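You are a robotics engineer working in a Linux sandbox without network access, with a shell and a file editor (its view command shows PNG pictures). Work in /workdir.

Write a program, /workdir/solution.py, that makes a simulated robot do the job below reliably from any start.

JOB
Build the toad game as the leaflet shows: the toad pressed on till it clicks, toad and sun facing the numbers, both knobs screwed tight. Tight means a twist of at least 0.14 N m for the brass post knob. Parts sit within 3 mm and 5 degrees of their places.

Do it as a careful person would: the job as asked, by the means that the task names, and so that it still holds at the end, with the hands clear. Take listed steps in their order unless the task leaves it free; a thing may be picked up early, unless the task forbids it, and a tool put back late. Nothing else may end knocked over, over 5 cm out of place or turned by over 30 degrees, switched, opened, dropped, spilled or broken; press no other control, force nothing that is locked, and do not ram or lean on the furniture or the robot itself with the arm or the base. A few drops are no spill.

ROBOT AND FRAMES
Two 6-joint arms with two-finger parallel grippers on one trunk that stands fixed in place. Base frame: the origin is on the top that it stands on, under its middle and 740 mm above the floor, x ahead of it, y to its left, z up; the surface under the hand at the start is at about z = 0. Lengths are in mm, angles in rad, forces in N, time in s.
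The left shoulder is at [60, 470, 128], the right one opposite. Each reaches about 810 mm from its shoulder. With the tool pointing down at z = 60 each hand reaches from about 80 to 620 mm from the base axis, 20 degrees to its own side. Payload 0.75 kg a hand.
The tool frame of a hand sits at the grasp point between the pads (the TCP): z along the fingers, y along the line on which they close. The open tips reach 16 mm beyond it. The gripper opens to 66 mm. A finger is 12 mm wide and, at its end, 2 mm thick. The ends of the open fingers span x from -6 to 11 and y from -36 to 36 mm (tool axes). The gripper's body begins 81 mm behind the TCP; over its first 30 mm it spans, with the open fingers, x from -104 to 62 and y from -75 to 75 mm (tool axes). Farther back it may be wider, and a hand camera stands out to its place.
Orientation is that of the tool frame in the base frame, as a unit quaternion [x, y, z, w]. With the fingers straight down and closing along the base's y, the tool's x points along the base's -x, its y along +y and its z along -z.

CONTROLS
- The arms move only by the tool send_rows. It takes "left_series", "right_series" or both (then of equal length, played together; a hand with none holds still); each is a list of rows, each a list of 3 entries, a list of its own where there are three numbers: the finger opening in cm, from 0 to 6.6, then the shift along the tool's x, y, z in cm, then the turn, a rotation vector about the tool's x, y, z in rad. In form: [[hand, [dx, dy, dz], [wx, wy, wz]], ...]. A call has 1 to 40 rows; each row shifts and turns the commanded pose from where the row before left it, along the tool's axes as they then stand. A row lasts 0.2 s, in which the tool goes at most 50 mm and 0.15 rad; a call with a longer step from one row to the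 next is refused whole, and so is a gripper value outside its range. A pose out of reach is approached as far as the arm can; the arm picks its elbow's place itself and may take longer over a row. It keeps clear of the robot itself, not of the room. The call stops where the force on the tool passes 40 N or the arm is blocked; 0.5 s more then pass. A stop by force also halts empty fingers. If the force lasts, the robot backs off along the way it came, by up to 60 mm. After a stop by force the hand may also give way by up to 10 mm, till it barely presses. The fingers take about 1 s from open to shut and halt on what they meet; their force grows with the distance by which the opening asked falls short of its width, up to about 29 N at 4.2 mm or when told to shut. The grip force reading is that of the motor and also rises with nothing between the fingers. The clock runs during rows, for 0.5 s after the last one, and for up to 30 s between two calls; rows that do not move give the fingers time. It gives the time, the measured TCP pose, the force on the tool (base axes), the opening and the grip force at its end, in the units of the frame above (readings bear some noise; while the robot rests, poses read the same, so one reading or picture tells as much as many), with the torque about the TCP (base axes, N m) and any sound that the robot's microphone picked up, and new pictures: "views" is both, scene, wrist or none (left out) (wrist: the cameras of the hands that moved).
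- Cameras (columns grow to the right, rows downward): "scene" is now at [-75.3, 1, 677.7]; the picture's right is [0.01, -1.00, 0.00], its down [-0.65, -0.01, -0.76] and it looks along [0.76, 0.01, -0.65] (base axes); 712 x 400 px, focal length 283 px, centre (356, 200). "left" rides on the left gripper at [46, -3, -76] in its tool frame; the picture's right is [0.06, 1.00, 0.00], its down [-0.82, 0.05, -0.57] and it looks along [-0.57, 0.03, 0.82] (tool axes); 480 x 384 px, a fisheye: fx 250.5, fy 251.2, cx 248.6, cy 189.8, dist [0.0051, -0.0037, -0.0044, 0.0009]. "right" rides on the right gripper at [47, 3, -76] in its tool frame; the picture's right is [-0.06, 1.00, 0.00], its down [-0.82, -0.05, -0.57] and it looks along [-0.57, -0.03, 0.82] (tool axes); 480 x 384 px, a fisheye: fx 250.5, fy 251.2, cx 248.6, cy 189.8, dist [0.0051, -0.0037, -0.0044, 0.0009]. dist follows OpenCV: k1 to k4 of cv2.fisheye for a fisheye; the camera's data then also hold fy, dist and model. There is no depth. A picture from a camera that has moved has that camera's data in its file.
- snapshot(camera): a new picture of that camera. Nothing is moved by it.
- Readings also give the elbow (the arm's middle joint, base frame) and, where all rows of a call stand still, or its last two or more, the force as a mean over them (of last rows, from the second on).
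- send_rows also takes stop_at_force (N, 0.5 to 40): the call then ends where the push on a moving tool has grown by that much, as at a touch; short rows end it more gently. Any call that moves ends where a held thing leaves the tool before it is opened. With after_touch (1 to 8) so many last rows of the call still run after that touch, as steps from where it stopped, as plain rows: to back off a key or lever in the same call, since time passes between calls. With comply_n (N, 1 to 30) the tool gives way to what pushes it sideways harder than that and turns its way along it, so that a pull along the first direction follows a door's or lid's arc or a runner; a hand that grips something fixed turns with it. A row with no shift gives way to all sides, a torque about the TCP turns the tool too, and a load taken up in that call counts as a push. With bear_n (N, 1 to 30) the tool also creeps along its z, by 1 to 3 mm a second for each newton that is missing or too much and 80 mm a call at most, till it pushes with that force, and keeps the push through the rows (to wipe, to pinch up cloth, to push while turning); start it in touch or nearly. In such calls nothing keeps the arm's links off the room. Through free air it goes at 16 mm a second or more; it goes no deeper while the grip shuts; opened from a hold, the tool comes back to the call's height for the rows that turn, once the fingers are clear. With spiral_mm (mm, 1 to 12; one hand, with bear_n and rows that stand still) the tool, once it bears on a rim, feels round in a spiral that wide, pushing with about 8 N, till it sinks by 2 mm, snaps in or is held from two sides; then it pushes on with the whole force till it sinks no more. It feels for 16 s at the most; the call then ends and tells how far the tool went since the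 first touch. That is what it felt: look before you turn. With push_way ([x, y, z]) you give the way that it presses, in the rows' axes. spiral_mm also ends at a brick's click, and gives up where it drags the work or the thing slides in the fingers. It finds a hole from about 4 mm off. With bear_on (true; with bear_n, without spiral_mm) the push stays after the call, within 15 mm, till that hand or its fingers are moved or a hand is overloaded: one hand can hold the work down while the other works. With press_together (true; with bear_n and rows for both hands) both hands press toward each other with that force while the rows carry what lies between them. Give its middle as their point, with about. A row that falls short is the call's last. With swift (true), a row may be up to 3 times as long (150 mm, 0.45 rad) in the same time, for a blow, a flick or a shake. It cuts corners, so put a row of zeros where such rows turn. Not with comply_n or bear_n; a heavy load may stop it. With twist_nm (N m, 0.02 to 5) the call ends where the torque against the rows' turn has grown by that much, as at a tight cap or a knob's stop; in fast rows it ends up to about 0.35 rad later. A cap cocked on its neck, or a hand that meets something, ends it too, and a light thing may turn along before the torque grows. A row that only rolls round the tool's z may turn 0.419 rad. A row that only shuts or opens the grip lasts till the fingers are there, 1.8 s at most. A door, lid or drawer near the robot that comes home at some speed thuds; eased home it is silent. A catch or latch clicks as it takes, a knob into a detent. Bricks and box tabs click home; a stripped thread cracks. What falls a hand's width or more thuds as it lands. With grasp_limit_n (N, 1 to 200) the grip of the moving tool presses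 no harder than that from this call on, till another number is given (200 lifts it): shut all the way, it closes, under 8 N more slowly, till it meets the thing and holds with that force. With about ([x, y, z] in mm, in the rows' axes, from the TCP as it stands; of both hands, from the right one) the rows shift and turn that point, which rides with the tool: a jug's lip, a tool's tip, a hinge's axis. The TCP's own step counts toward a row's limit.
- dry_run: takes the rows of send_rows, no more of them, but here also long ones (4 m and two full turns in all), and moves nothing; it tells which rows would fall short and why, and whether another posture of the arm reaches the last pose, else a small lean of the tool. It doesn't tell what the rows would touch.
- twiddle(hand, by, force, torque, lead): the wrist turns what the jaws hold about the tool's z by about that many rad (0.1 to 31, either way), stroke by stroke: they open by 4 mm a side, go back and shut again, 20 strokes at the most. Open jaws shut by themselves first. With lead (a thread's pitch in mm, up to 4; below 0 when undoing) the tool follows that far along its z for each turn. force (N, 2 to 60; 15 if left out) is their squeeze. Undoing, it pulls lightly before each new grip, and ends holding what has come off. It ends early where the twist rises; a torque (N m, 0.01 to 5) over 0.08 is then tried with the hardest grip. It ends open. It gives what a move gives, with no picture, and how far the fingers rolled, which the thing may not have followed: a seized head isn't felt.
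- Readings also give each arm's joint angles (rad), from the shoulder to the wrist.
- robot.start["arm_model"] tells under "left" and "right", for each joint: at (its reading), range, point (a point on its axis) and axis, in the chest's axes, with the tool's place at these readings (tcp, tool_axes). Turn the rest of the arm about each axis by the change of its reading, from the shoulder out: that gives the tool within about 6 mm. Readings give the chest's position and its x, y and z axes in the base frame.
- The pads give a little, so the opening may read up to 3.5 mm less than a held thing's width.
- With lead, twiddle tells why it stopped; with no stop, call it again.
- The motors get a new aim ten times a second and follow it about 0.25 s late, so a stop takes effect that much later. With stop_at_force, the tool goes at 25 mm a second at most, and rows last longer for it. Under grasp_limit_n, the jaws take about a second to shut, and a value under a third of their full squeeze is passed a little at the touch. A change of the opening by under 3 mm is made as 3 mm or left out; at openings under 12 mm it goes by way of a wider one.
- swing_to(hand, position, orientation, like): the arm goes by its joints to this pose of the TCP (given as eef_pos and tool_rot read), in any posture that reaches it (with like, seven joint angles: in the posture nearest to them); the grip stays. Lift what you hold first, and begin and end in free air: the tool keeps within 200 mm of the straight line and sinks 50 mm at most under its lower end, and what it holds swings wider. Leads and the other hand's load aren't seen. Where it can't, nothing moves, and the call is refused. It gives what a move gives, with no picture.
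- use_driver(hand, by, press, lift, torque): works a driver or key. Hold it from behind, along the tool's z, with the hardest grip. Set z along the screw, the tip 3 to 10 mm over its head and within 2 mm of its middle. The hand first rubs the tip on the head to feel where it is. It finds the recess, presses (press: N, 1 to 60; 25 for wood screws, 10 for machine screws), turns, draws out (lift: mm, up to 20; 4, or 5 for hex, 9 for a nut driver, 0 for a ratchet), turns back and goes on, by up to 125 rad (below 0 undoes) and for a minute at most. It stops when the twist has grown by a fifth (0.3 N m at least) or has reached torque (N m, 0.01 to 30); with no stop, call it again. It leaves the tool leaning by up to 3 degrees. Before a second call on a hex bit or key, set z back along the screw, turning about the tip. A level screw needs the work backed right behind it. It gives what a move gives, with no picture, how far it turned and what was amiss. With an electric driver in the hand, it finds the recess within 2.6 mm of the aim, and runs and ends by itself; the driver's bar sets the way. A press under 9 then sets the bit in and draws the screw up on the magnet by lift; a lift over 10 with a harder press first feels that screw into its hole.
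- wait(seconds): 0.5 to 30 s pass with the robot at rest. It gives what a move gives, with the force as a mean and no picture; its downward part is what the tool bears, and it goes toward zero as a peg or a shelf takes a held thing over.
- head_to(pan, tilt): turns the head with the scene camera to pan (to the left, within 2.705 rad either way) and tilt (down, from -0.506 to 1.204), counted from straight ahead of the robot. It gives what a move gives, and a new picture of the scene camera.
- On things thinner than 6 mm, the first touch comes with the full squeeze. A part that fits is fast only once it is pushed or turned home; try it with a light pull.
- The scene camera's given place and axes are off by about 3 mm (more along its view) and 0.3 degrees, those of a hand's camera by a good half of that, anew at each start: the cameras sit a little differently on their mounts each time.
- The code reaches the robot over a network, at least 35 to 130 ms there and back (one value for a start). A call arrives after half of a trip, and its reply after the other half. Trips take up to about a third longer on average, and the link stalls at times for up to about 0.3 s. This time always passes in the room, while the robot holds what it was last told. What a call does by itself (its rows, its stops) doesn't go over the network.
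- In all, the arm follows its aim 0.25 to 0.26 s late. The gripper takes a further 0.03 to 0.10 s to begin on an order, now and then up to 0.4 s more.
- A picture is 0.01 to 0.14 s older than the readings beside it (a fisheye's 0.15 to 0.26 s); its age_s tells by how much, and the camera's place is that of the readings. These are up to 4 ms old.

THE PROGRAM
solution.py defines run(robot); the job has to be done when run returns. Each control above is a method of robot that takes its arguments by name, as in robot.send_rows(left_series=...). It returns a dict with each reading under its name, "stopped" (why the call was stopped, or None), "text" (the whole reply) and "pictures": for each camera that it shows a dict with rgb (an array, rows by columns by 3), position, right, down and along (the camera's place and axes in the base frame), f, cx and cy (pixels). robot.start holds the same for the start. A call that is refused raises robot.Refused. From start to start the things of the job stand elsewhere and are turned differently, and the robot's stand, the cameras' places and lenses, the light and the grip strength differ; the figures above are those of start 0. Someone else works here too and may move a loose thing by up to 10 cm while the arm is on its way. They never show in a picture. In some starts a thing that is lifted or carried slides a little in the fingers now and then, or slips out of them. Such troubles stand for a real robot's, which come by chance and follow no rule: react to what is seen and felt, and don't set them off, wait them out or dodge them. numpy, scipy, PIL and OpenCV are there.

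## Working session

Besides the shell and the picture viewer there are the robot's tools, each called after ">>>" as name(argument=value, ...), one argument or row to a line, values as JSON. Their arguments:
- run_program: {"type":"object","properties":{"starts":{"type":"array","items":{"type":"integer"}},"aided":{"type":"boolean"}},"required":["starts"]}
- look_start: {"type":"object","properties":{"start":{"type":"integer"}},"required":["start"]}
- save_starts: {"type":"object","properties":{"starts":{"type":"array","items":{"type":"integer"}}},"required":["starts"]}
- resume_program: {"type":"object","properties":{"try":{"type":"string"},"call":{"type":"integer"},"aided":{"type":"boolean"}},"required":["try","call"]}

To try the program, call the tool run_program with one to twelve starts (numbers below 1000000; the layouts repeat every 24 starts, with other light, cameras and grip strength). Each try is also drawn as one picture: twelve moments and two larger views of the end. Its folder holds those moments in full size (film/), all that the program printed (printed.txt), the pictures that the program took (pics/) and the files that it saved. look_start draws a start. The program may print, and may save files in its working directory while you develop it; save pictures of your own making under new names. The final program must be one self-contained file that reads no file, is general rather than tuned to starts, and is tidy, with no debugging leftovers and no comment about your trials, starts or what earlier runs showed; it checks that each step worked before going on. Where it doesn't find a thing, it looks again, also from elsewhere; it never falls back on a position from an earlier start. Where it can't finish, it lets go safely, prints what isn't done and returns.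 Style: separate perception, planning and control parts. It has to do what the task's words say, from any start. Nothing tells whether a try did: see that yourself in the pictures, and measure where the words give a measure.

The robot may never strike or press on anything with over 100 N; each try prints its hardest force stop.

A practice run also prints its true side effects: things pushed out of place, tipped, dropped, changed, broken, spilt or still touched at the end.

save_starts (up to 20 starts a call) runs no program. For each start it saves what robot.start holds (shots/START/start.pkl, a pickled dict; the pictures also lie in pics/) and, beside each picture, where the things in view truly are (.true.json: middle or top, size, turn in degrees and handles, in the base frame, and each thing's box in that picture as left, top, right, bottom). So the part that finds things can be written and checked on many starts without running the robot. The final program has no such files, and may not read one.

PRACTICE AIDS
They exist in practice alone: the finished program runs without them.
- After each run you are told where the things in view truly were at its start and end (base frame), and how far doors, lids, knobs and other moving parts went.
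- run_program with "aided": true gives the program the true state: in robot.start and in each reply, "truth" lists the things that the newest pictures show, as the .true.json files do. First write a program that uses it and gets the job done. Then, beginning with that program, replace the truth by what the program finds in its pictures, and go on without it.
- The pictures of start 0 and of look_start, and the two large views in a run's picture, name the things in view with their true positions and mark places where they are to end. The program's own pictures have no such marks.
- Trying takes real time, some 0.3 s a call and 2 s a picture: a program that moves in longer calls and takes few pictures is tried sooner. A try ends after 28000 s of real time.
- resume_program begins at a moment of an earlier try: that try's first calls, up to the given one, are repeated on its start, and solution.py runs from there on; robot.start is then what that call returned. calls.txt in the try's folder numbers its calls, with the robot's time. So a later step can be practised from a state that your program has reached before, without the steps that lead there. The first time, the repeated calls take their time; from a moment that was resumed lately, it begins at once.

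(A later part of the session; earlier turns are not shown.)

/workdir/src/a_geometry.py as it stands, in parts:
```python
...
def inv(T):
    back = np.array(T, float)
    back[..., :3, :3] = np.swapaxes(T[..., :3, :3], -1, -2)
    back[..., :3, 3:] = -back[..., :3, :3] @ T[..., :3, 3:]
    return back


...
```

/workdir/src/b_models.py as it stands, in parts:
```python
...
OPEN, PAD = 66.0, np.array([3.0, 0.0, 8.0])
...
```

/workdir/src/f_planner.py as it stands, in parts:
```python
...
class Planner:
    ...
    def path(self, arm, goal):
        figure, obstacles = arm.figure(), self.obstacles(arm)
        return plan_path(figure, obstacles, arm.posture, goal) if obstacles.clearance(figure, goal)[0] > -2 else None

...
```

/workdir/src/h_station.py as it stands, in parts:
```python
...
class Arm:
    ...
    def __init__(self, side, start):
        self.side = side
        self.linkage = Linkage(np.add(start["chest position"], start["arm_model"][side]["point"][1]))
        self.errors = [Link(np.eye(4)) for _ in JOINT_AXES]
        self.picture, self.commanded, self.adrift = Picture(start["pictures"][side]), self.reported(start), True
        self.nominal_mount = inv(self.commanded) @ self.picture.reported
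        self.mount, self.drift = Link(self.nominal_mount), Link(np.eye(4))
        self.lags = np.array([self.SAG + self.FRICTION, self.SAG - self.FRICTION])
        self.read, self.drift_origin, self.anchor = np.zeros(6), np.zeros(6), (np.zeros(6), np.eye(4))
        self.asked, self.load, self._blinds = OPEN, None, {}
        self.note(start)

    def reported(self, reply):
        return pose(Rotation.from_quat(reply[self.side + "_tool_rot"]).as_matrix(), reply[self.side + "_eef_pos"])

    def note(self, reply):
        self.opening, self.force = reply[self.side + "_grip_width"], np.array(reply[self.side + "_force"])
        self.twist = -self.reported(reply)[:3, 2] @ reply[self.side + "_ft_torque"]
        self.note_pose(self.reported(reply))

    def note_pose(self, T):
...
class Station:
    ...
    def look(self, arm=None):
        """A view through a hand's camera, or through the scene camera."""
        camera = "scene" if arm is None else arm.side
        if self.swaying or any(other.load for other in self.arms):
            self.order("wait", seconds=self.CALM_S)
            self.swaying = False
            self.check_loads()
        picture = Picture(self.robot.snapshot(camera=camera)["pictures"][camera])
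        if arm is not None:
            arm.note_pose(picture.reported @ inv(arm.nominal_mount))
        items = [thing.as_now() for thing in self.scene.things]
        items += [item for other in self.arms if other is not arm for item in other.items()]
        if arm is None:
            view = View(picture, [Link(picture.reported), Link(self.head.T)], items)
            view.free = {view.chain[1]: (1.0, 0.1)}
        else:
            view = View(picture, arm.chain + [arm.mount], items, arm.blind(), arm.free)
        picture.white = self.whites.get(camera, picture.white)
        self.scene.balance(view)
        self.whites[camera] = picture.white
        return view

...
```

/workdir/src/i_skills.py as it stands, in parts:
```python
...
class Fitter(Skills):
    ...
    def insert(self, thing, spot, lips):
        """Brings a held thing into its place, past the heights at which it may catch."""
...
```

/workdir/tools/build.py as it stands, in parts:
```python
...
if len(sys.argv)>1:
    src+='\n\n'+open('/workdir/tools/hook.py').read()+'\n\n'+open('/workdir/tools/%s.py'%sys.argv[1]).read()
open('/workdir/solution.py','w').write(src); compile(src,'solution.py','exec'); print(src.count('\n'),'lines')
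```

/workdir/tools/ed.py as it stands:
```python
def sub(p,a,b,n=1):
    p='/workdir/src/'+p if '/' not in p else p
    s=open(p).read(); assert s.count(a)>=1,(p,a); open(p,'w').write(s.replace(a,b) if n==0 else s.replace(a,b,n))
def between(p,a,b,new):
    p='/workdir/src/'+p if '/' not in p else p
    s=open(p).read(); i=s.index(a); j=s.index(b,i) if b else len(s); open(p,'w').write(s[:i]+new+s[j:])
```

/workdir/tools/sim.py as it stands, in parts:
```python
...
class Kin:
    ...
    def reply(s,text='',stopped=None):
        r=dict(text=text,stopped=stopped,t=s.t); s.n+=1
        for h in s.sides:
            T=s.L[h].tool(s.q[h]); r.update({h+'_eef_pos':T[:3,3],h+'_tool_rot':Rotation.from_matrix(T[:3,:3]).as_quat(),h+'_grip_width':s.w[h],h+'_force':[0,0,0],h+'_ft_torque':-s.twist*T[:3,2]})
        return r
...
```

```bash
cd /workdir; cat src/f_planner.py src/g_routes.py
```

```text
def edge_information(view, item):
    """What a view would tell of an item's pose: 6 x 6, for shifts and for turns times its radius."""
    index, extent = view.edges(item)
    shape = item.shape
    sight = shape.point[index] - apply(inv(item.T), view.T[:3, 3])
    across = unit(np.cross(shape.direction[index], sight))
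    rows = np.c_[across, np.cross(shape.point[index] - shape.centre, across) / shape.radius]
    rows *= view.picture.focal[0] / np.linalg.norm(sight, axis=1)[:, None]
    return rows.T @ (rows * extent[:, None]) / 10


POST_OPENING, POST_RISE, BACK_OFF, LIFT = 44.0, 55.0, 50.0, 25.0


def glide(A, B, swing=None, spacing=12.0):
    """Upright poses from A to B; the yaw changes by `swing`, or else the short way."""
    swing = wrap(yaw_of(B) - yaw_of(A)) if swing is None else swing
    count = math.ceil(max(norm(B[:2, 3] - A[:2, 3]), 170 * abs(swing)) / spacing) + 1
    poses = turn(EZ, yaw_of(A) + np.linspace(0, swing, count))
    poses[:, :2, 3] = np.linspace(A[:2, 3], B[:2, 3], count)
    return poses


def leading(flags):
    """How many of the flags along the last axis are true before the first false one."""
    return np.cumprod(flags, axis=-1).sum(-1)


class Planner:
    """Chooses postures, paths and grasps for the arms among the things of the scene."""
    GAZE, PULL_COST = 17 * DEG, 3.0

    def __init__(self, scene, arms):
        self.scene, self.arms = scene, arms

    def other(self, arm):
        return self.arms[arm is self.arms[0]]

    def obstacles(self, arm=None, without=(), later=()):
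        """What stands on the table; with an arm, also the other arm and its load, now and in later postures."""
        placed = [(thing.shape, thing.T) for thing in self.scene.things if not thing.held and thing not in without]
        if arm is None:
            return Obstacles(placed)
        other = self.other(arm)
        figure = other.figure(without)
        return Obstacles(placed, np.vstack([np.c_[figure.centres(q), figure.radii] for q in (other.posture, *later)]))

    def path(self, arm, goal):
        figure, obstacles = arm.figure(), self.obstacles(arm)
        return plan_path(figure, obstacles, arm.posture, goal) if obstacles.clearance(figure, goal)[0] > -2 else None

    def rise(self, arm):
        """By how much a hand has to go straight up for what it holds to be clear."""
        heights, obstacles = span(LIFT, 85, 5), self.obstacles()
        load = apply(arm.load.T, shape_balls(arm.load.shape)[:, :3])
        gaps = obstacles.gaps(load + heights[:, None, None] * EZ, 0.0).min(1)
        return heights[np.argmax(np.minimum(gaps, 7))]

    def roll_room(self, arm, thing, opening):
        """How far a hand that is round a thing can turn back, and on, about its own axis."""
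        angles = span(0, 5.6, 0.1)[:, None] * [-1, 1]
        postures = np.tile(arm.posture_for(moved(arm.T, 12 * EZ)), (angles.size, 1))
        postures[:, 5] += arm.linkage.signs[5] * angles.T.ravel()
        free = self.obstacles(arm, [thing]).clearance(Figure(arm.linkage, opening), postures) > 6
        return 0.1 * np.maximum(leading((free & (np.abs(postures[:, 5]) < 2.65)).reshape(2, -1)[:, 1:]), 1)

    def gazes(self, arm, target, distances, lowest_deg, later=()):
        """Postures, clear of everything, in which the hand's camera has a point in the open part of its picture."""
        cameras = combos(pose(position=target), turns(EZ, 24), turns(EY, 13, 90 + lowest_deg, 180), turns(EZ, 30),
                         slide(-EZ, distances), turn(EX, -self.GAZE))
        postures = arm.linkage.joints(cameras @ inv(arm.mount.T))
        postures = postures[np.isfinite(postures).all(1) & (np.abs(postures[:, 3]) < 1.5)]
        postures = postures[np.random.default_rng(0).permutation(len(postures))[:500]]
        return postures[self.obstacles(arm, later=later).clearance(arm.figure(), postures) > 22]

    def viewpoint(self, arm, things, distances, lowest_deg, unlike=(), known=0.0, tries=30):
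        """The posture from which the arm's camera tells most of some things, with a bonus for differing from others."""
        postures = self.gazes(arm, np.mean([thing.middle for thing in things], axis=0), distances, lowest_deg)
        if not len(postures):
            return None
        costs = joint_distance(postures, arm.posture) / 500
        if len(unlike):
            costs = -np.min([np.linalg.norm(postures - q, axis=1) for q in unlike], axis=0) * 3
        order = np.argsort(costs[:4 * tries])[:tries]
        items = self.scene.things + self.other(arm).items()

        def gain(posture):
            view = View(arm.picture, [Link(arm.linkage.tool(posture)), arm.mount], items, arm.blind())
            return np.mean([np.linalg.slogdet(np.eye(6) + known + edge_information(view, thing))[1] for thing in things]) / 2

        return postures[max(order, key=lambda k: gain(postures[k]) - costs[k])]

    def watch_post(self, arm, thing, target, later=(), known=0.0):
        """The posture from which the arm's camera adds most to what is known of a thing and of what lies round a point."""
        near = 85 + thing.shape.radius * 0.7
        choices = (self.gazes(arm, target, near + np.add(extra, (0, 30, 70)), 15, later) for extra in (0, 90, 180))
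        postures = next((choice for choice in choices if len(choice) > 3), np.zeros((0, 6)))
        postures = postures[np.argsort(joint_distance(postures[:150], arm.posture))[:60]]
        items = self.scene.things + self.other(arm).items()

        def gain(posture):
            view = View(arm.picture, [Link(arm.linkage.tool(posture)), arm.mount], items, arm.blind())
            blur = np.trace(np.linalg.inv(np.eye(6) + known + edge_information(view, thing)))
            return -math.log(blur) - joint_distance(posture, arm.posture) / 700

        return max(postures, key=gain, default=None)

    def outlook(self, arm, points):
        """The posture from which the arm's camera sees most of many points of the ground."""
        postures = self.gazes(arm, points.mean(0), (210, 260, 310), 50)[:24]
        items = self.scene.things + self.other(arm).items()

        def seen(posture):
            view = View(arm.picture, [Link(arm.linkage.tool(posture)), arm.mount], items, arm.blind())
            return np.mean(view.shows_well(points)) - joint_distance(posture, arm.posture) / 8000

        return max(postures, key=seen, default=None)

    def press_post(self, toad):
        """The arm, and the tool's pose on the toad, with which the fingertips best press on its back."""
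        tools = pinches(shift(z=44), (90, 270), (-30, -20, 20, 30)) @ shift(z=-7)
        tools, obstacles, options = tools[tools[:, 1, 2] < 0], self.obstacles(without=[toad]), []
        for arm in self.arms:
            postures = arm.linkage.joints(np.array([toad.T @ shift(z=height) @ tools for height in (0, 35)]))
            usable = np.isfinite(postures).all(axis=(0, 2)) & (obstacles.clearance(Figure(arm.linkage, 24), postures[0]) > 4)
            costs = strain(postures).max(0) + joint_distance(postures[0], arm.posture) / 200
            options += [(cost, arm, tool) for cost, tool in zip(costs[usable], tools[usable])]
        if not options:
            raise Trouble("no hand gets at the toad's back")
        return min(options, key=lambda option: option[0])[1:]

    def free_spot(self, arm):
        """A near spot of the bare table, with room all round, on which an arm can set its load down."""
        shape, obstacles = arm.load.shape, self.obstacles(arm)
        laid = shape.laid(pose(arm.load.T[:3, :3])[None])[0]
        poses = combos(grid_poses(*TABLE, 25), flat(0, 0, yaw_of(laid)) if tilt_of(laid) < 10 * DEG else laid)
        postures = arm.linkage.joints(moved(poses, LIFT * EZ) @ inv(arm.load.in_hand))
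        room = obstacles.gaps(apply(poses, shape_balls(shape)[:, :3]), 0.0, table=-np.inf).min(1)
        merits = room + np.minimum(obstacles.clearance(arm.figure(), postures), 15) - joint_distance(postures, arm.posture) / 100 - strain(postures)
        return Spot(None, poses[np.argmax(np.nan_to_num(merits, nan=-np.inf))])

    def work_site(self):
        """Where the arms reach all of the cabinet: between the trays, its back to the robot, as near as there is room."""
        y = np.mean([tray.T[1, 3] for tray in self.scene.all("board tray", "deck tray")])
        poses = np.array([flat(x, y, math.pi / 2) for x in span(430, 470, 5)])
        return poses[np.argmax(np.r_[self.crowding(poses[:-1]) <= 12, True])]

    def crowding(self, poses):
        """For poses of the cabinet: how far it would push into the trays, and three times that for other things."""
        worst = np.zeros(len(poses))
        for thing in self.scene.things:
            if thing.kind != "cabinet" and thing.carrier is None:
                tray = thing.kind in FURNITURE
                points = apply(thing.T, shape_balls(thing.shape)[:, :3] if thing.kind in SMALL else thing.shape.point[::3])
                points = points[(points[:, 2] < STUD_Z) & (np.abs(points[:, 1] - poses[0, 1, 3]) < 300)]
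                if len(points):
                    inside = np.min(SHAPES["cabinet"].high[:2] - np.abs(apply(inv(poses), points)[..., :2]), axis=2).max(1)
                    worst += np.maximum(inside + 2, 0) if tray else 3 * np.maximum(inside + 8, 0)
        return worst

    def cabinet_tracks(self, goal):
        """Tracks along which the cabinet may slide to a goal: to a spot with room, round there, and on; by their cost."""
        start, options = self.scene.one("cabinet").T, []
        short = wrap(yaw_of(goal) - yaw_of(start))
        swings = (short, short - math.copysign(2 * math.pi, short))[:1 + (abs(short) > 140 * DEG)]
        for swing, spot in itertools.product(swings, [start, goal, *grid_poses((0, 120), (-45, 45), 15) @ goal]):
            first, last = (flat(*spot[:2, 3], yaw_of(T)) for T in (start, goal))
            track = np.vstack([glide(start, first), glide(first, last, swing)[1:], glide(last, goal)[1:]])
            options.append((self.crowding(track[::2]).max() + 0.25 * len(track) + 0.03 * spot[0, 3], track))
        return sorted(options, key=lambda option: option[0])

    def post_grips(self, track):
        """Grips on two posts, one for each arm, with which the cabinet can go farthest along a track; and how far."""
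        cabinet, choices = self.scene.one("cabinet"), []
        grips = pinches([shift(*post, POST_Z - 20) for post in POSTS], (0, 90, 180, 270), (0, 20, -20, 35, -35))
        carried = [thing for thing in self.scene.things if cabinet.link in thing.chain]
        others, own = self.obstacles(without=carried), Obstacles([(thing.shape, track[0] @ inv(cabinet.T) @ thing.T) for thing in carried])
        for arm in self.arms:
            figure, tools = Figure(arm.linkage, POST_OPENING), track[None] @ grips[:, None]
            postures, above = (arm.linkage.joints(moved(tools, height * EZ)) for height in (0, POST_RISE))
            steady = np.abs(np.diff(postures, axis=1, prepend=postures[:, :1])).max(2) < 0.35
            steady[:, 0] &= np.minimum(own.clearance(figure, postures[:, 0]), own.clearance(figure, above[:, 0])) > 3
            counts = leading(steady & np.isfinite(above).all(2))
            counts = [leading(others.clearance(figure, q[:count]) > 6) for q, count in zip(postures, counts)]
            choices.append([(count, grip, figure.centres(q[:count]), figure.radii) for count, grip, q in zip(counts, grips, postures) if count > 1])
        best, most = (0, None), 0
        pairs = sorted(itertools.product(*choices), key=lambda pair: -min(pair[0][0], pair[1][0]))
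        for (count_a, grip_a, balls_a, radii), (count_b, grip_b, balls_b, _) in pairs:
            lean = 0.5 * (grip_a[2, 2] + grip_b[2, 2] + 2) / (1 - math.cos(20 * DEG))
            if min(count_a, count_b) - lean > most and norm(grip_a[:2, 3] - grip_b[:2, 3]) > 100:
                count = leading([np.min(cdist(a, b) - radii - radii[:, None]) > 12 for a, b in zip(balls_a, balls_b)])
                if count - lean > most:
                    best, most = (count, (grip_a, grip_b)), count - lean
        return best

    def pulls_along(self, track):
        """The pulls, each a stretch and its grips, that take the cabinet along a track; None if it would get stuck."""
        count, grips = self.post_grips(track)
        if count == len(track):
            return [(track, grips)]
        later = self.pulls_along(track[count - 1:]) if count > 3 else None
        return later and [(track[:count], grips), *later]

    def next_pull(self, goal):
        """The first pull on the cabinet's best way to a goal."""
        best, least = None, math.inf
        for cost, track in self.cabinet_tracks(goal):
            if cost + self.PULL_COST * (best is not None and len(best) - 1) > least:
                break
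            pulls = self.pulls_along(track)
            if pulls and cost + self.PULL_COST * len(pulls) < least:
                best, least = pulls, cost + self.PULL_COST * len(pulls)
        if best is None:
            raise Trouble("there is no way to slide the cabinet to its place")
        return best[0]
Grasp = collections.namedtuple("Grasp", "pose width gape cost")
Hold = collections.namedtuple("Hold", "arm grasp cost")
Route = collections.namedtuple("Route", "cost hold way target taker", defaults=[None])


def pinches(places, yaws_deg, tilts_deg):
    """Tool poses that pinch from above at places: the line of closing is y turned by a yaw, and the hand leans about it."""
    return combos(places, turn(EZ, np.multiply(yaws_deg, DEG)), turn(EY, math.pi + np.multiply(tilts_deg, DEG)), shift(*-PAD))


def board_pinches(shape):
    """Pinches on a board's faces, along its upper and lower edge, and across it for when it lies flat."""
    yaws = (0, 180)[:3 - len(shape.symmetries)]
    reach = shape.high[0] - 17
    for x in np.linspace(-reach, reach, 9):
        top = 200 - shape.hit(np.array([x, 0, 200.0]), -EZ[None])[0]
        yield pinches(shift(x, 0, top - 12), yaws, span(-75, 75, 15)), 6.0, 20.0, abs(x) / 80
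        yield pinches(shift(x, 0, 12), yaws, span(90, 270, 30)), 6.0, 20.0, abs(x) / 80 + 1
        if top < 56 and abs(x) < 1 or top < 41:
            for face in SIGNS:
                lying = shift(x, 4.5 * face, top / 2) @ turn(EX, -face * math.pi / 2)
                yield pinches(lying, yaws, (0, 20, -20)), top, 16.0, abs(x) / 40 + 2


def part_pinches(kind):
    """Families of pinches on a thing: poses, width, spare opening, cost."""
    if kind == "deck":
        for z, cost in ((17.2, 0), (19, 1.5)):
            yield pinches(shift(0, 30, z), (0, 180), span(-30, 30, 7.5)), 14.0, 18.0, cost
    elif kind == "toad":
        for z, cost in ((11.5, 0), (14, 0.3)):
            for skew in (0, 12, -12, 24, -24):
                yield pinches(shift(z=z), (90 + skew, 270 + skew), span(-40, 40, 10)), 45.2, 20.0, cost + abs(skew) / 8
    elif kind == "wheel":
        for z, roll, cost in ((11, 0, 0), (13, 0, 0.5), (15, 0, 1.5), (14, 12, 2.5), (14, -12, 2.5)):
            yield pinches(shift(z=z) @ turn(EX, roll * DEG), 0, span(-40, 40, 10)), 21.6, 18.0, cost
        yield pinches(shift(z=WHEEL_HUB_Z) @ turn(EX, math.pi / 4) @ shift(z=11), (0, 180), span(-20, 20, 10)), 2.8, 13.0, 2
    elif kind == "knob":
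        for z, spare, cost in ((9.5, 16, 0), (11.5, 16, 0.5), (13.5, 9, 3), (15, 9, 6)):
            yield pinches(shift(z=z), 0, span(-50, 50, 10)) @ shift(PAD[0]), 25.4, spare, cost
        yield pinches(shift(z=5), 0, span(60, 300, 30)), 25.4, 16.0, 2
        yield pinches(shift(z=9.3) @ turn(EX, math.pi / 2), (0, 180), (0, 30, -30)), 18.7, 16.0, 3
    elif kind == "bridge":
        yield pinches(shift(z=33), 0, span(-50, 50, 10)), 11.8, 18.0, 0
        for roll in (15, -15, 28, -28, 40, -40):
            yield pinches(shift(z=33) @ turn(EX, roll * DEG), 0, span(-30, 30, 15)), 12.0, 18.0, (roll / 15) ** 2
        for side, back in itertools.product(SIGNS, (2.5, 5.5)):
            foot = shift(26 * side, 0, 6.4)
            yield combos(foot, turns(EY, 20), pinches(shift(z=back), 0, 0)), 14.7, 16.0, 1.5 + back / 5
            yield combos(foot, turns(EZ, 45, -45, 45), turns(EX, 15, -150, 150), pinches(shift(z=back), 90, 0)), 14.7, 14.0, 1.5 + back / 5
    else:
        yield from board_pinches(SHAPES[kind])


@functools.cache
def grasps_of(kind):
    """The ways to take a thing, but for its symmetries, in which the open hand gets to it untouched."""
    grasps, shape = [], SHAPES[kind]
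    for poses, width, spare, cost in part_pinches(kind):
        gape = min(width + spare, OPEN)
        balls = np.vstack([BODY_BALLS, finger_balls(width + (8 if kind == "toad" else 3))])
        for T in poses:
            if min(np.min(shape.depth(apply(T @ shift(z=-back), balls[:, :3])) - balls[:, 3]) for back in (0, 10, 20)) > -0.5:
                grasps.append(Grasp(T, width, gape, cost))
    return grasps


def strain(postures):
    """How awkward postures are: near the joints' ends, or stretched out."""
    room = np.minimum(postures - JOINT_LOW, JOINT_HIGH - postures)
    return np.sum(np.exp(-room / 0.12), axis=-1) + 3 * np.exp(-room[..., 2] / 0.25)


def awkwardness(kind, grasp):
    """How ill a grasp suits the fitting of an upright thing."""
    lever, lean = norm(apply(grasp.pose, PAD)[:2]), math.acos(np.clip(-grasp.pose[2, 2], -1, 1))
    if kind == "knob":
        return 0.0 if lean < 7 * DEG and norm(apply(grasp.pose, PAD * EZ)[:2]) < 3 else math.inf
    return lever / 12 * (kind != "deck") + (lean / (25 * DEG)) ** 2


def hindrance(kind, grasp):
    """How ill a grasp suits a further leg; it is worst if a small thing cannot be set down with it."""
    tips = finger_balls(grasp.gape)
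    grounded = np.min(apply(grasp.pose, tips[:, :3])[:, 2] - tips[:, 3]) < 0.6 or grasp.pose[2, 2] > -0.4
    return 4 * (1 + grasp.pose[2, 2]) + 12 * (grounded and kind in SMALL)


class Router:
    """Finds the cheapest way of a thing to its goal: in one hand, by way of a resting place, or from hand to hand."""
    REST_COST, HANDOVER_COST, DETOUR_COST = 7.0, 7.0, 14.0

    def __init__(self, planner, thing, goal, depth):
        self.planner, self.thing, self.goal, self.depth = planner, thing, goal, depth
        self.arms, self.obstacles = planner.arms, planner.obstacles(without=[thing])
        self.grasps = list(grasps_of(thing.kind))
        if thing.held:
            width = thing.carrier.width
            self.grasps.append(Grasp(inv(thing.in_hand), width, min(width + 14, OPEN), 0.0))
        self.poses = np.array([grasp.pose for grasp in self.grasps])
        self.symmetries = np.array(thing.shape.symmetries)
        self.takes = np.array([grasp.cost for grasp in self.grasps])
        self.retakes = np.where(np.arange(len(self.grasps)) < len(grasps_of(thing.kind)), self.takes, np.inf)

    def holds(self, T, rise, checked=True):
        """For the thing at a pose, by arm and grasp: what it costs to be there, and which symmetry does best."""
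        tools = combos(T, self.symmetries, self.poses)
        gapes = np.tile([grasp.gape for grasp in self.grasps], len(self.symmetries))
        costs = np.full((2, len(tools)), np.inf)
        down = np.flatnonzero(tools[:, 2, 2] < -0.4)
        stages = np.array([tools[down], tools[down] @ shift(z=-BACK_OFF), moved(tools[down], rise * EZ)])
        for arm, cost in zip(self.arms, costs):
            postures = arm.linkage.joints(stages)
            sound = np.abs(postures - postures[0]).max(axis=(0, 2)) < 0.8
            cost[down[sound]] = strain(postures[:, sound]).max(0) + 2 * (1 + tools[down[sound], 2, 2])
            for gape in set(gapes[down[sound]]) if checked else ():
                figure, mine = Figure(arm.linkage, gape), sound & (gapes[down] == gape)
                gaps = self.obstacles.gaps(figure.centres(postures[0, mine]), figure.radii)
                tips = figure.radii < 2.6
                gap = np.minimum(gaps[:, tips].min(1) + 0.5, gaps[:, ~tips].min(1))
                gap[gap > 0] = np.minimum(gap[gap > 0], self.obstacles.clearance(figure, postures[1, mine][gap > 0]) - 2)
                cost[down[mine]] += np.where(gap > 1, 5 * np.exp(-gap / 2.5), np.inf)
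        costs = costs.reshape(2, len(self.symmetries), -1)
        return costs.min(1), costs.argmin(1)

    def hold(self, a, g, symmetry=0, cost=0.0):
        grasp = self.grasps[g]
        return Hold(self.arms[a], grasp._replace(pose=self.symmetries[symmetry] @ grasp.pose), cost)

    def rests(self):
        """Upright poses on flat ground with room all round."""
        shape, xs, ys, cell, poses = self.thing.shape, (290, 660), (-400, 400), 2.5, []
        if self.thing.kind not in SMALL:
            return []
        grid = grid_poses(xs, ys, cell)[:, :3, 3]
        grid[:, 2] = self.planner.scene.ground(grid)[0]
        heights = self.obstacles.floor(grid).reshape(len(span(*xs, cell)), -1)
        level = (ndimage.morphological_gradient(heights, 2) < 1) & (np.abs(heights - grid[:, 2].reshape(heights.shape)) < 1)
        distances = cell * ndimage.distance_transform_edt(np.pad(level, 1))[1:-1, 1:-1]
        for yaw in np.eye(4)[None] if self.thing.kind == "knob" else turns(EZ, 45, 0, 359 / min(len(shape.symmetries), 2)):
            outline = np.unique(np.round(apply(yaw, shape_balls(shape)[:, :3])[:, :2] / cell).astype(int), axis=0)
            room = np.min([np.roll(distances, -offset, (0, 1)) for offset in outline], axis=0).ravel()
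            spots = grid[room > 4][np.argsort((np.abs(grid[:, 1]) + grid[:, 0] - 4 * np.minimum(room, 14))[room > 4])]
            while len(spots):
                poses.append(moved(yaw, spots[0]))
                spots = spots[np.linalg.norm(spots - spots[0], axis=1) > 10 + 0.12 * abs(spots[0, 1]) + 24 * (spots[0, 2] < 30)]
        return poses

    def by_rest(self, starts, ends):
        """By arm and grasp: the cost of going on by way of a resting place, and that place."""
        def onward(T, checked):
            costs, symmetries = self.holds(T, LIFT, checked)
            return costs + self.REST_COST + np.min(costs + self.retakes + ends), symmetries

        best, places = np.full(ends.shape, np.inf), np.zeros((*ends.shape, 4, 4))
        hopes = [(np.min(starts + onward(T, False)[0]), T) for T in self.rests()]
        for hope, T in sorted(hopes, key=lambda pair: pair[0])[:60]:
            if hope >= np.min(starts + best):
                break
            costs, symmetries = onward(T, True)
            better = costs < best
            best[better], places[better] = costs[better], T @ self.symmetries[symmetries[better]]
        return best, places

    def apart(self, giver, taker):
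        """Whether two hands can hold the thing together, and each can back off."""
        def balls(grasp):
            hand = np.vstack([BODY_BALLS, finger_balls(grasp.gape), finger_balls(grasp.width)[:16]])
            return apply(grasp.pose, hand[:, :3]), hand[:, 3], grasp.pose[:3, 2]

        (a, radii, way_a), (b, _, way_b) = balls(giver), balls(taker)
        needed = (radii + np.minimum(radii, 7))[:, None] + radii + np.minimum(radii, 7)
        return all(np.all(cdist(a - back_a * way_a, b - back_b * way_b) > needed) for back_a, back_b in ((0, 0), (25, 0), (0, 25)))

    def meeting(self, giver, taker):
        """The cost and the pose at which the thing best passes from one hold to the other."""
        spins = np.array([pose(R) for R in Rotation.random(500, random_state=0).as_matrix()])
        spots = [shift(x, y, z) for x in (390, 470) for y in (-90, 0, 90) for z in (200, 270)]
        poses = combos(spots, np.vstack([turns(EZ, 10), spins]), shift(*-self.thing.shape.centre))
        costs, postures, figures = np.zeros(len(poses)), [], []
        for hold in (giver, taker):
            tools = poses @ hold.grasp.pose
            q = hold.arm.linkage.joints(np.array([tools, tools @ shift(z=-BACK_OFF)]))
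            sound = np.abs(q[0] - q[1]).max(1) < 0.6
            costs += np.where(sound, strain(q).max(0) + 1.5 * (1 + tools[:, 2, 2]) + 0.4 * np.abs(q[0, :, 3]), np.inf)
            postures.append(q)
            figures.append(Figure(hold.arm.linkage, hold.grasp.gape, self.thing.shape, inv(hold.grasp.pose)))
        costs += poses[:, 2, 3] / 200
        for k in np.argsort(costs)[:40]:
            if costs[k] < np.inf and all(self.obstacles.clearance(figure, q[:, k]).min() > 25 for figure, q in zip(figures, postures)):
                a, b = (figure.centres(q[0, k])[:len(UPPER_BALLS) + len(FOREARM_BALLS)] for figure, q in zip(figures, postures))
                if cdist(a, b).min() > 110:
                    return costs[k] / 2, poses[k]
        return np.inf, None

    def by_handover(self, starts, symmetries, ends):
        pairs = [(starts[a, i] + ends[1 - a, j], a, i, j) for a in (0, 1)
                 for i in np.flatnonzero(starts[a] < np.inf) for j in np.flatnonzero(ends[1 - a] < np.inf)]
        best, tried = Route(np.inf, None, None, None), 0
        for cost, a, i, j in sorted(pairs)[:6000]:
            if cost + self.HANDOVER_COST + 2 > best.cost or tried > 30:
                break
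            giver = self.hold(a, i, symmetries[a, i])
            for taker in (self.hold(1 - a, j, k) for k in range(0, len(self.symmetries), len(self.symmetries) // 9 + 1)):
                if self.apart(giver.grasp, taker.grasp):
                    tried += 1
                    extra, T = self.meeting(giver, taker)
                    if cost + self.HANDOVER_COST + extra < best.cost:
                        best = Route(cost + self.HANDOVER_COST + extra, giver, "hand over", T, taker)
        return best

    def route(self, last_way=None):
        """The hold to begin with and what to do with it next: fit the thing, rest it or hand it over."""
        thing = self.thing
        if thing.held:
            starts, symmetries = np.full((2, len(self.grasps)), np.inf), np.zeros((2, len(self.grasps)), int)
            starts[self.arms.index(thing.carrier.arm), -1] = 0
        else:
            starts, symmetries = self.holds(thing.T, LIFT)
            starts += self.takes
        ends, turned = self.holds(self.goal, self.depth + 15)
        ends += [awkwardness(thing.kind, grasp) for grasp in self.grasps]

        def cheapest(way, costs, targets):
            a, g = np.unravel_index(np.argmin(starts + costs), costs.shape)
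            return Route(starts[a, g] + costs[a, g], self.hold(a, g, symmetries[a, g]), way, targets[a, g])

        routes = [cheapest("fit", ends, self.goal @ self.symmetries[turned])]
        if routes[0].cost > starts.min() + ends.min() + self.REST_COST:
            onward = self.DETOUR_COST + np.array([hindrance(thing.kind, grasp) for grasp in self.grasps])
            detours = np.minimum(ends, onward + np.minimum(ends.min(1, keepdims=True), self.DETOUR_COST))
            routes.append(cheapest("rest", *self.by_rest(starts, detours)))
            routes.append(self.by_handover(starts, symmetries, (ends if last_way == "hand over" else detours) + self.retakes))
        best = min(routes, key=lambda route: route.cost)
        if best.cost == np.inf:
            raise Trouble(f"there is no way to bring the {thing.kind} to its place")
        return best

    def cost(self):
        try:
            return self.route().cost
        except Trouble:
            return math.inf
```

```bash
cd /workdir; cp -r src /tmp/src_bak4; python3 - <<'E'
import sys; sys.path.insert(0,'/workdir/tools')
from ed import *
f='src/h_station.py'
sub(f,"""        self.asked, self.load, self._blinds = OPEN, None, {}
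""","""        self.asked, self.load, self.tare, self._blinds = OPEN, None, np.eye(4), {}
""")
sub(f,"""        self.twist = -self.reported(reply)[:3, 2] @ reply[self.side + "_ft_torque"]
        self.note_pose(self.reported(reply))
""","""        self.reading = self.reported(reply)
        self.twist = -self.reading[:3, 2] @ reply[self.side + "_ft_torque"]
        self.note_pose(self.reading @ self.tare)

    def note_picture(self, picture):
        \"\"\"The camera's place is given more finely than the tool's, so later readings are counted from it.\"\"\"
        self.tare = inv(self.reading) @ picture.reported @ inv(self.nominal_mount)
        self.note_pose(self.reading @ self.tare)
""")
sub(f,"arm.note_pose(picture.reported @ inv(arm.nominal_mount))","arm.note_picture(picture)")
E
cat tools/x_full.py; cat tools/build.py; python3 tools/build.py x_full; timeout 400 python3 tools/sim.py 7 | tail -2
```

```text
verbose(); Job.ATTEMPTS=4
@guarded
def run(robot): finish(fresh(robot))
import sys,glob
src='\n\n'.join(open(f).read().strip('\n')+'\n' for f in sorted(glob.glob('/workdir/src/*.py')))
if len(sys.argv)>1:
    src+='\n\n'+open('/workdir/tools/hook.py').read()+'\n\n'+open('/workdir/tools/%s.py'%sys.argv[1]).read()
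open('/workdir/solution.py','w').write(src); compile(src,'solution.py','exec'); print(src.count('\n'),'lines')
2794 lines
7 [430.  12.] pull17/c16 pull15/c15 divi:L divi:L deck:R knob:R knob:L toad:R whee:R brid:L brid:L sun :L side:L side:L side:Rh knob:L knob:R | calls 603 pics 201 t 968 cpu 43 
```

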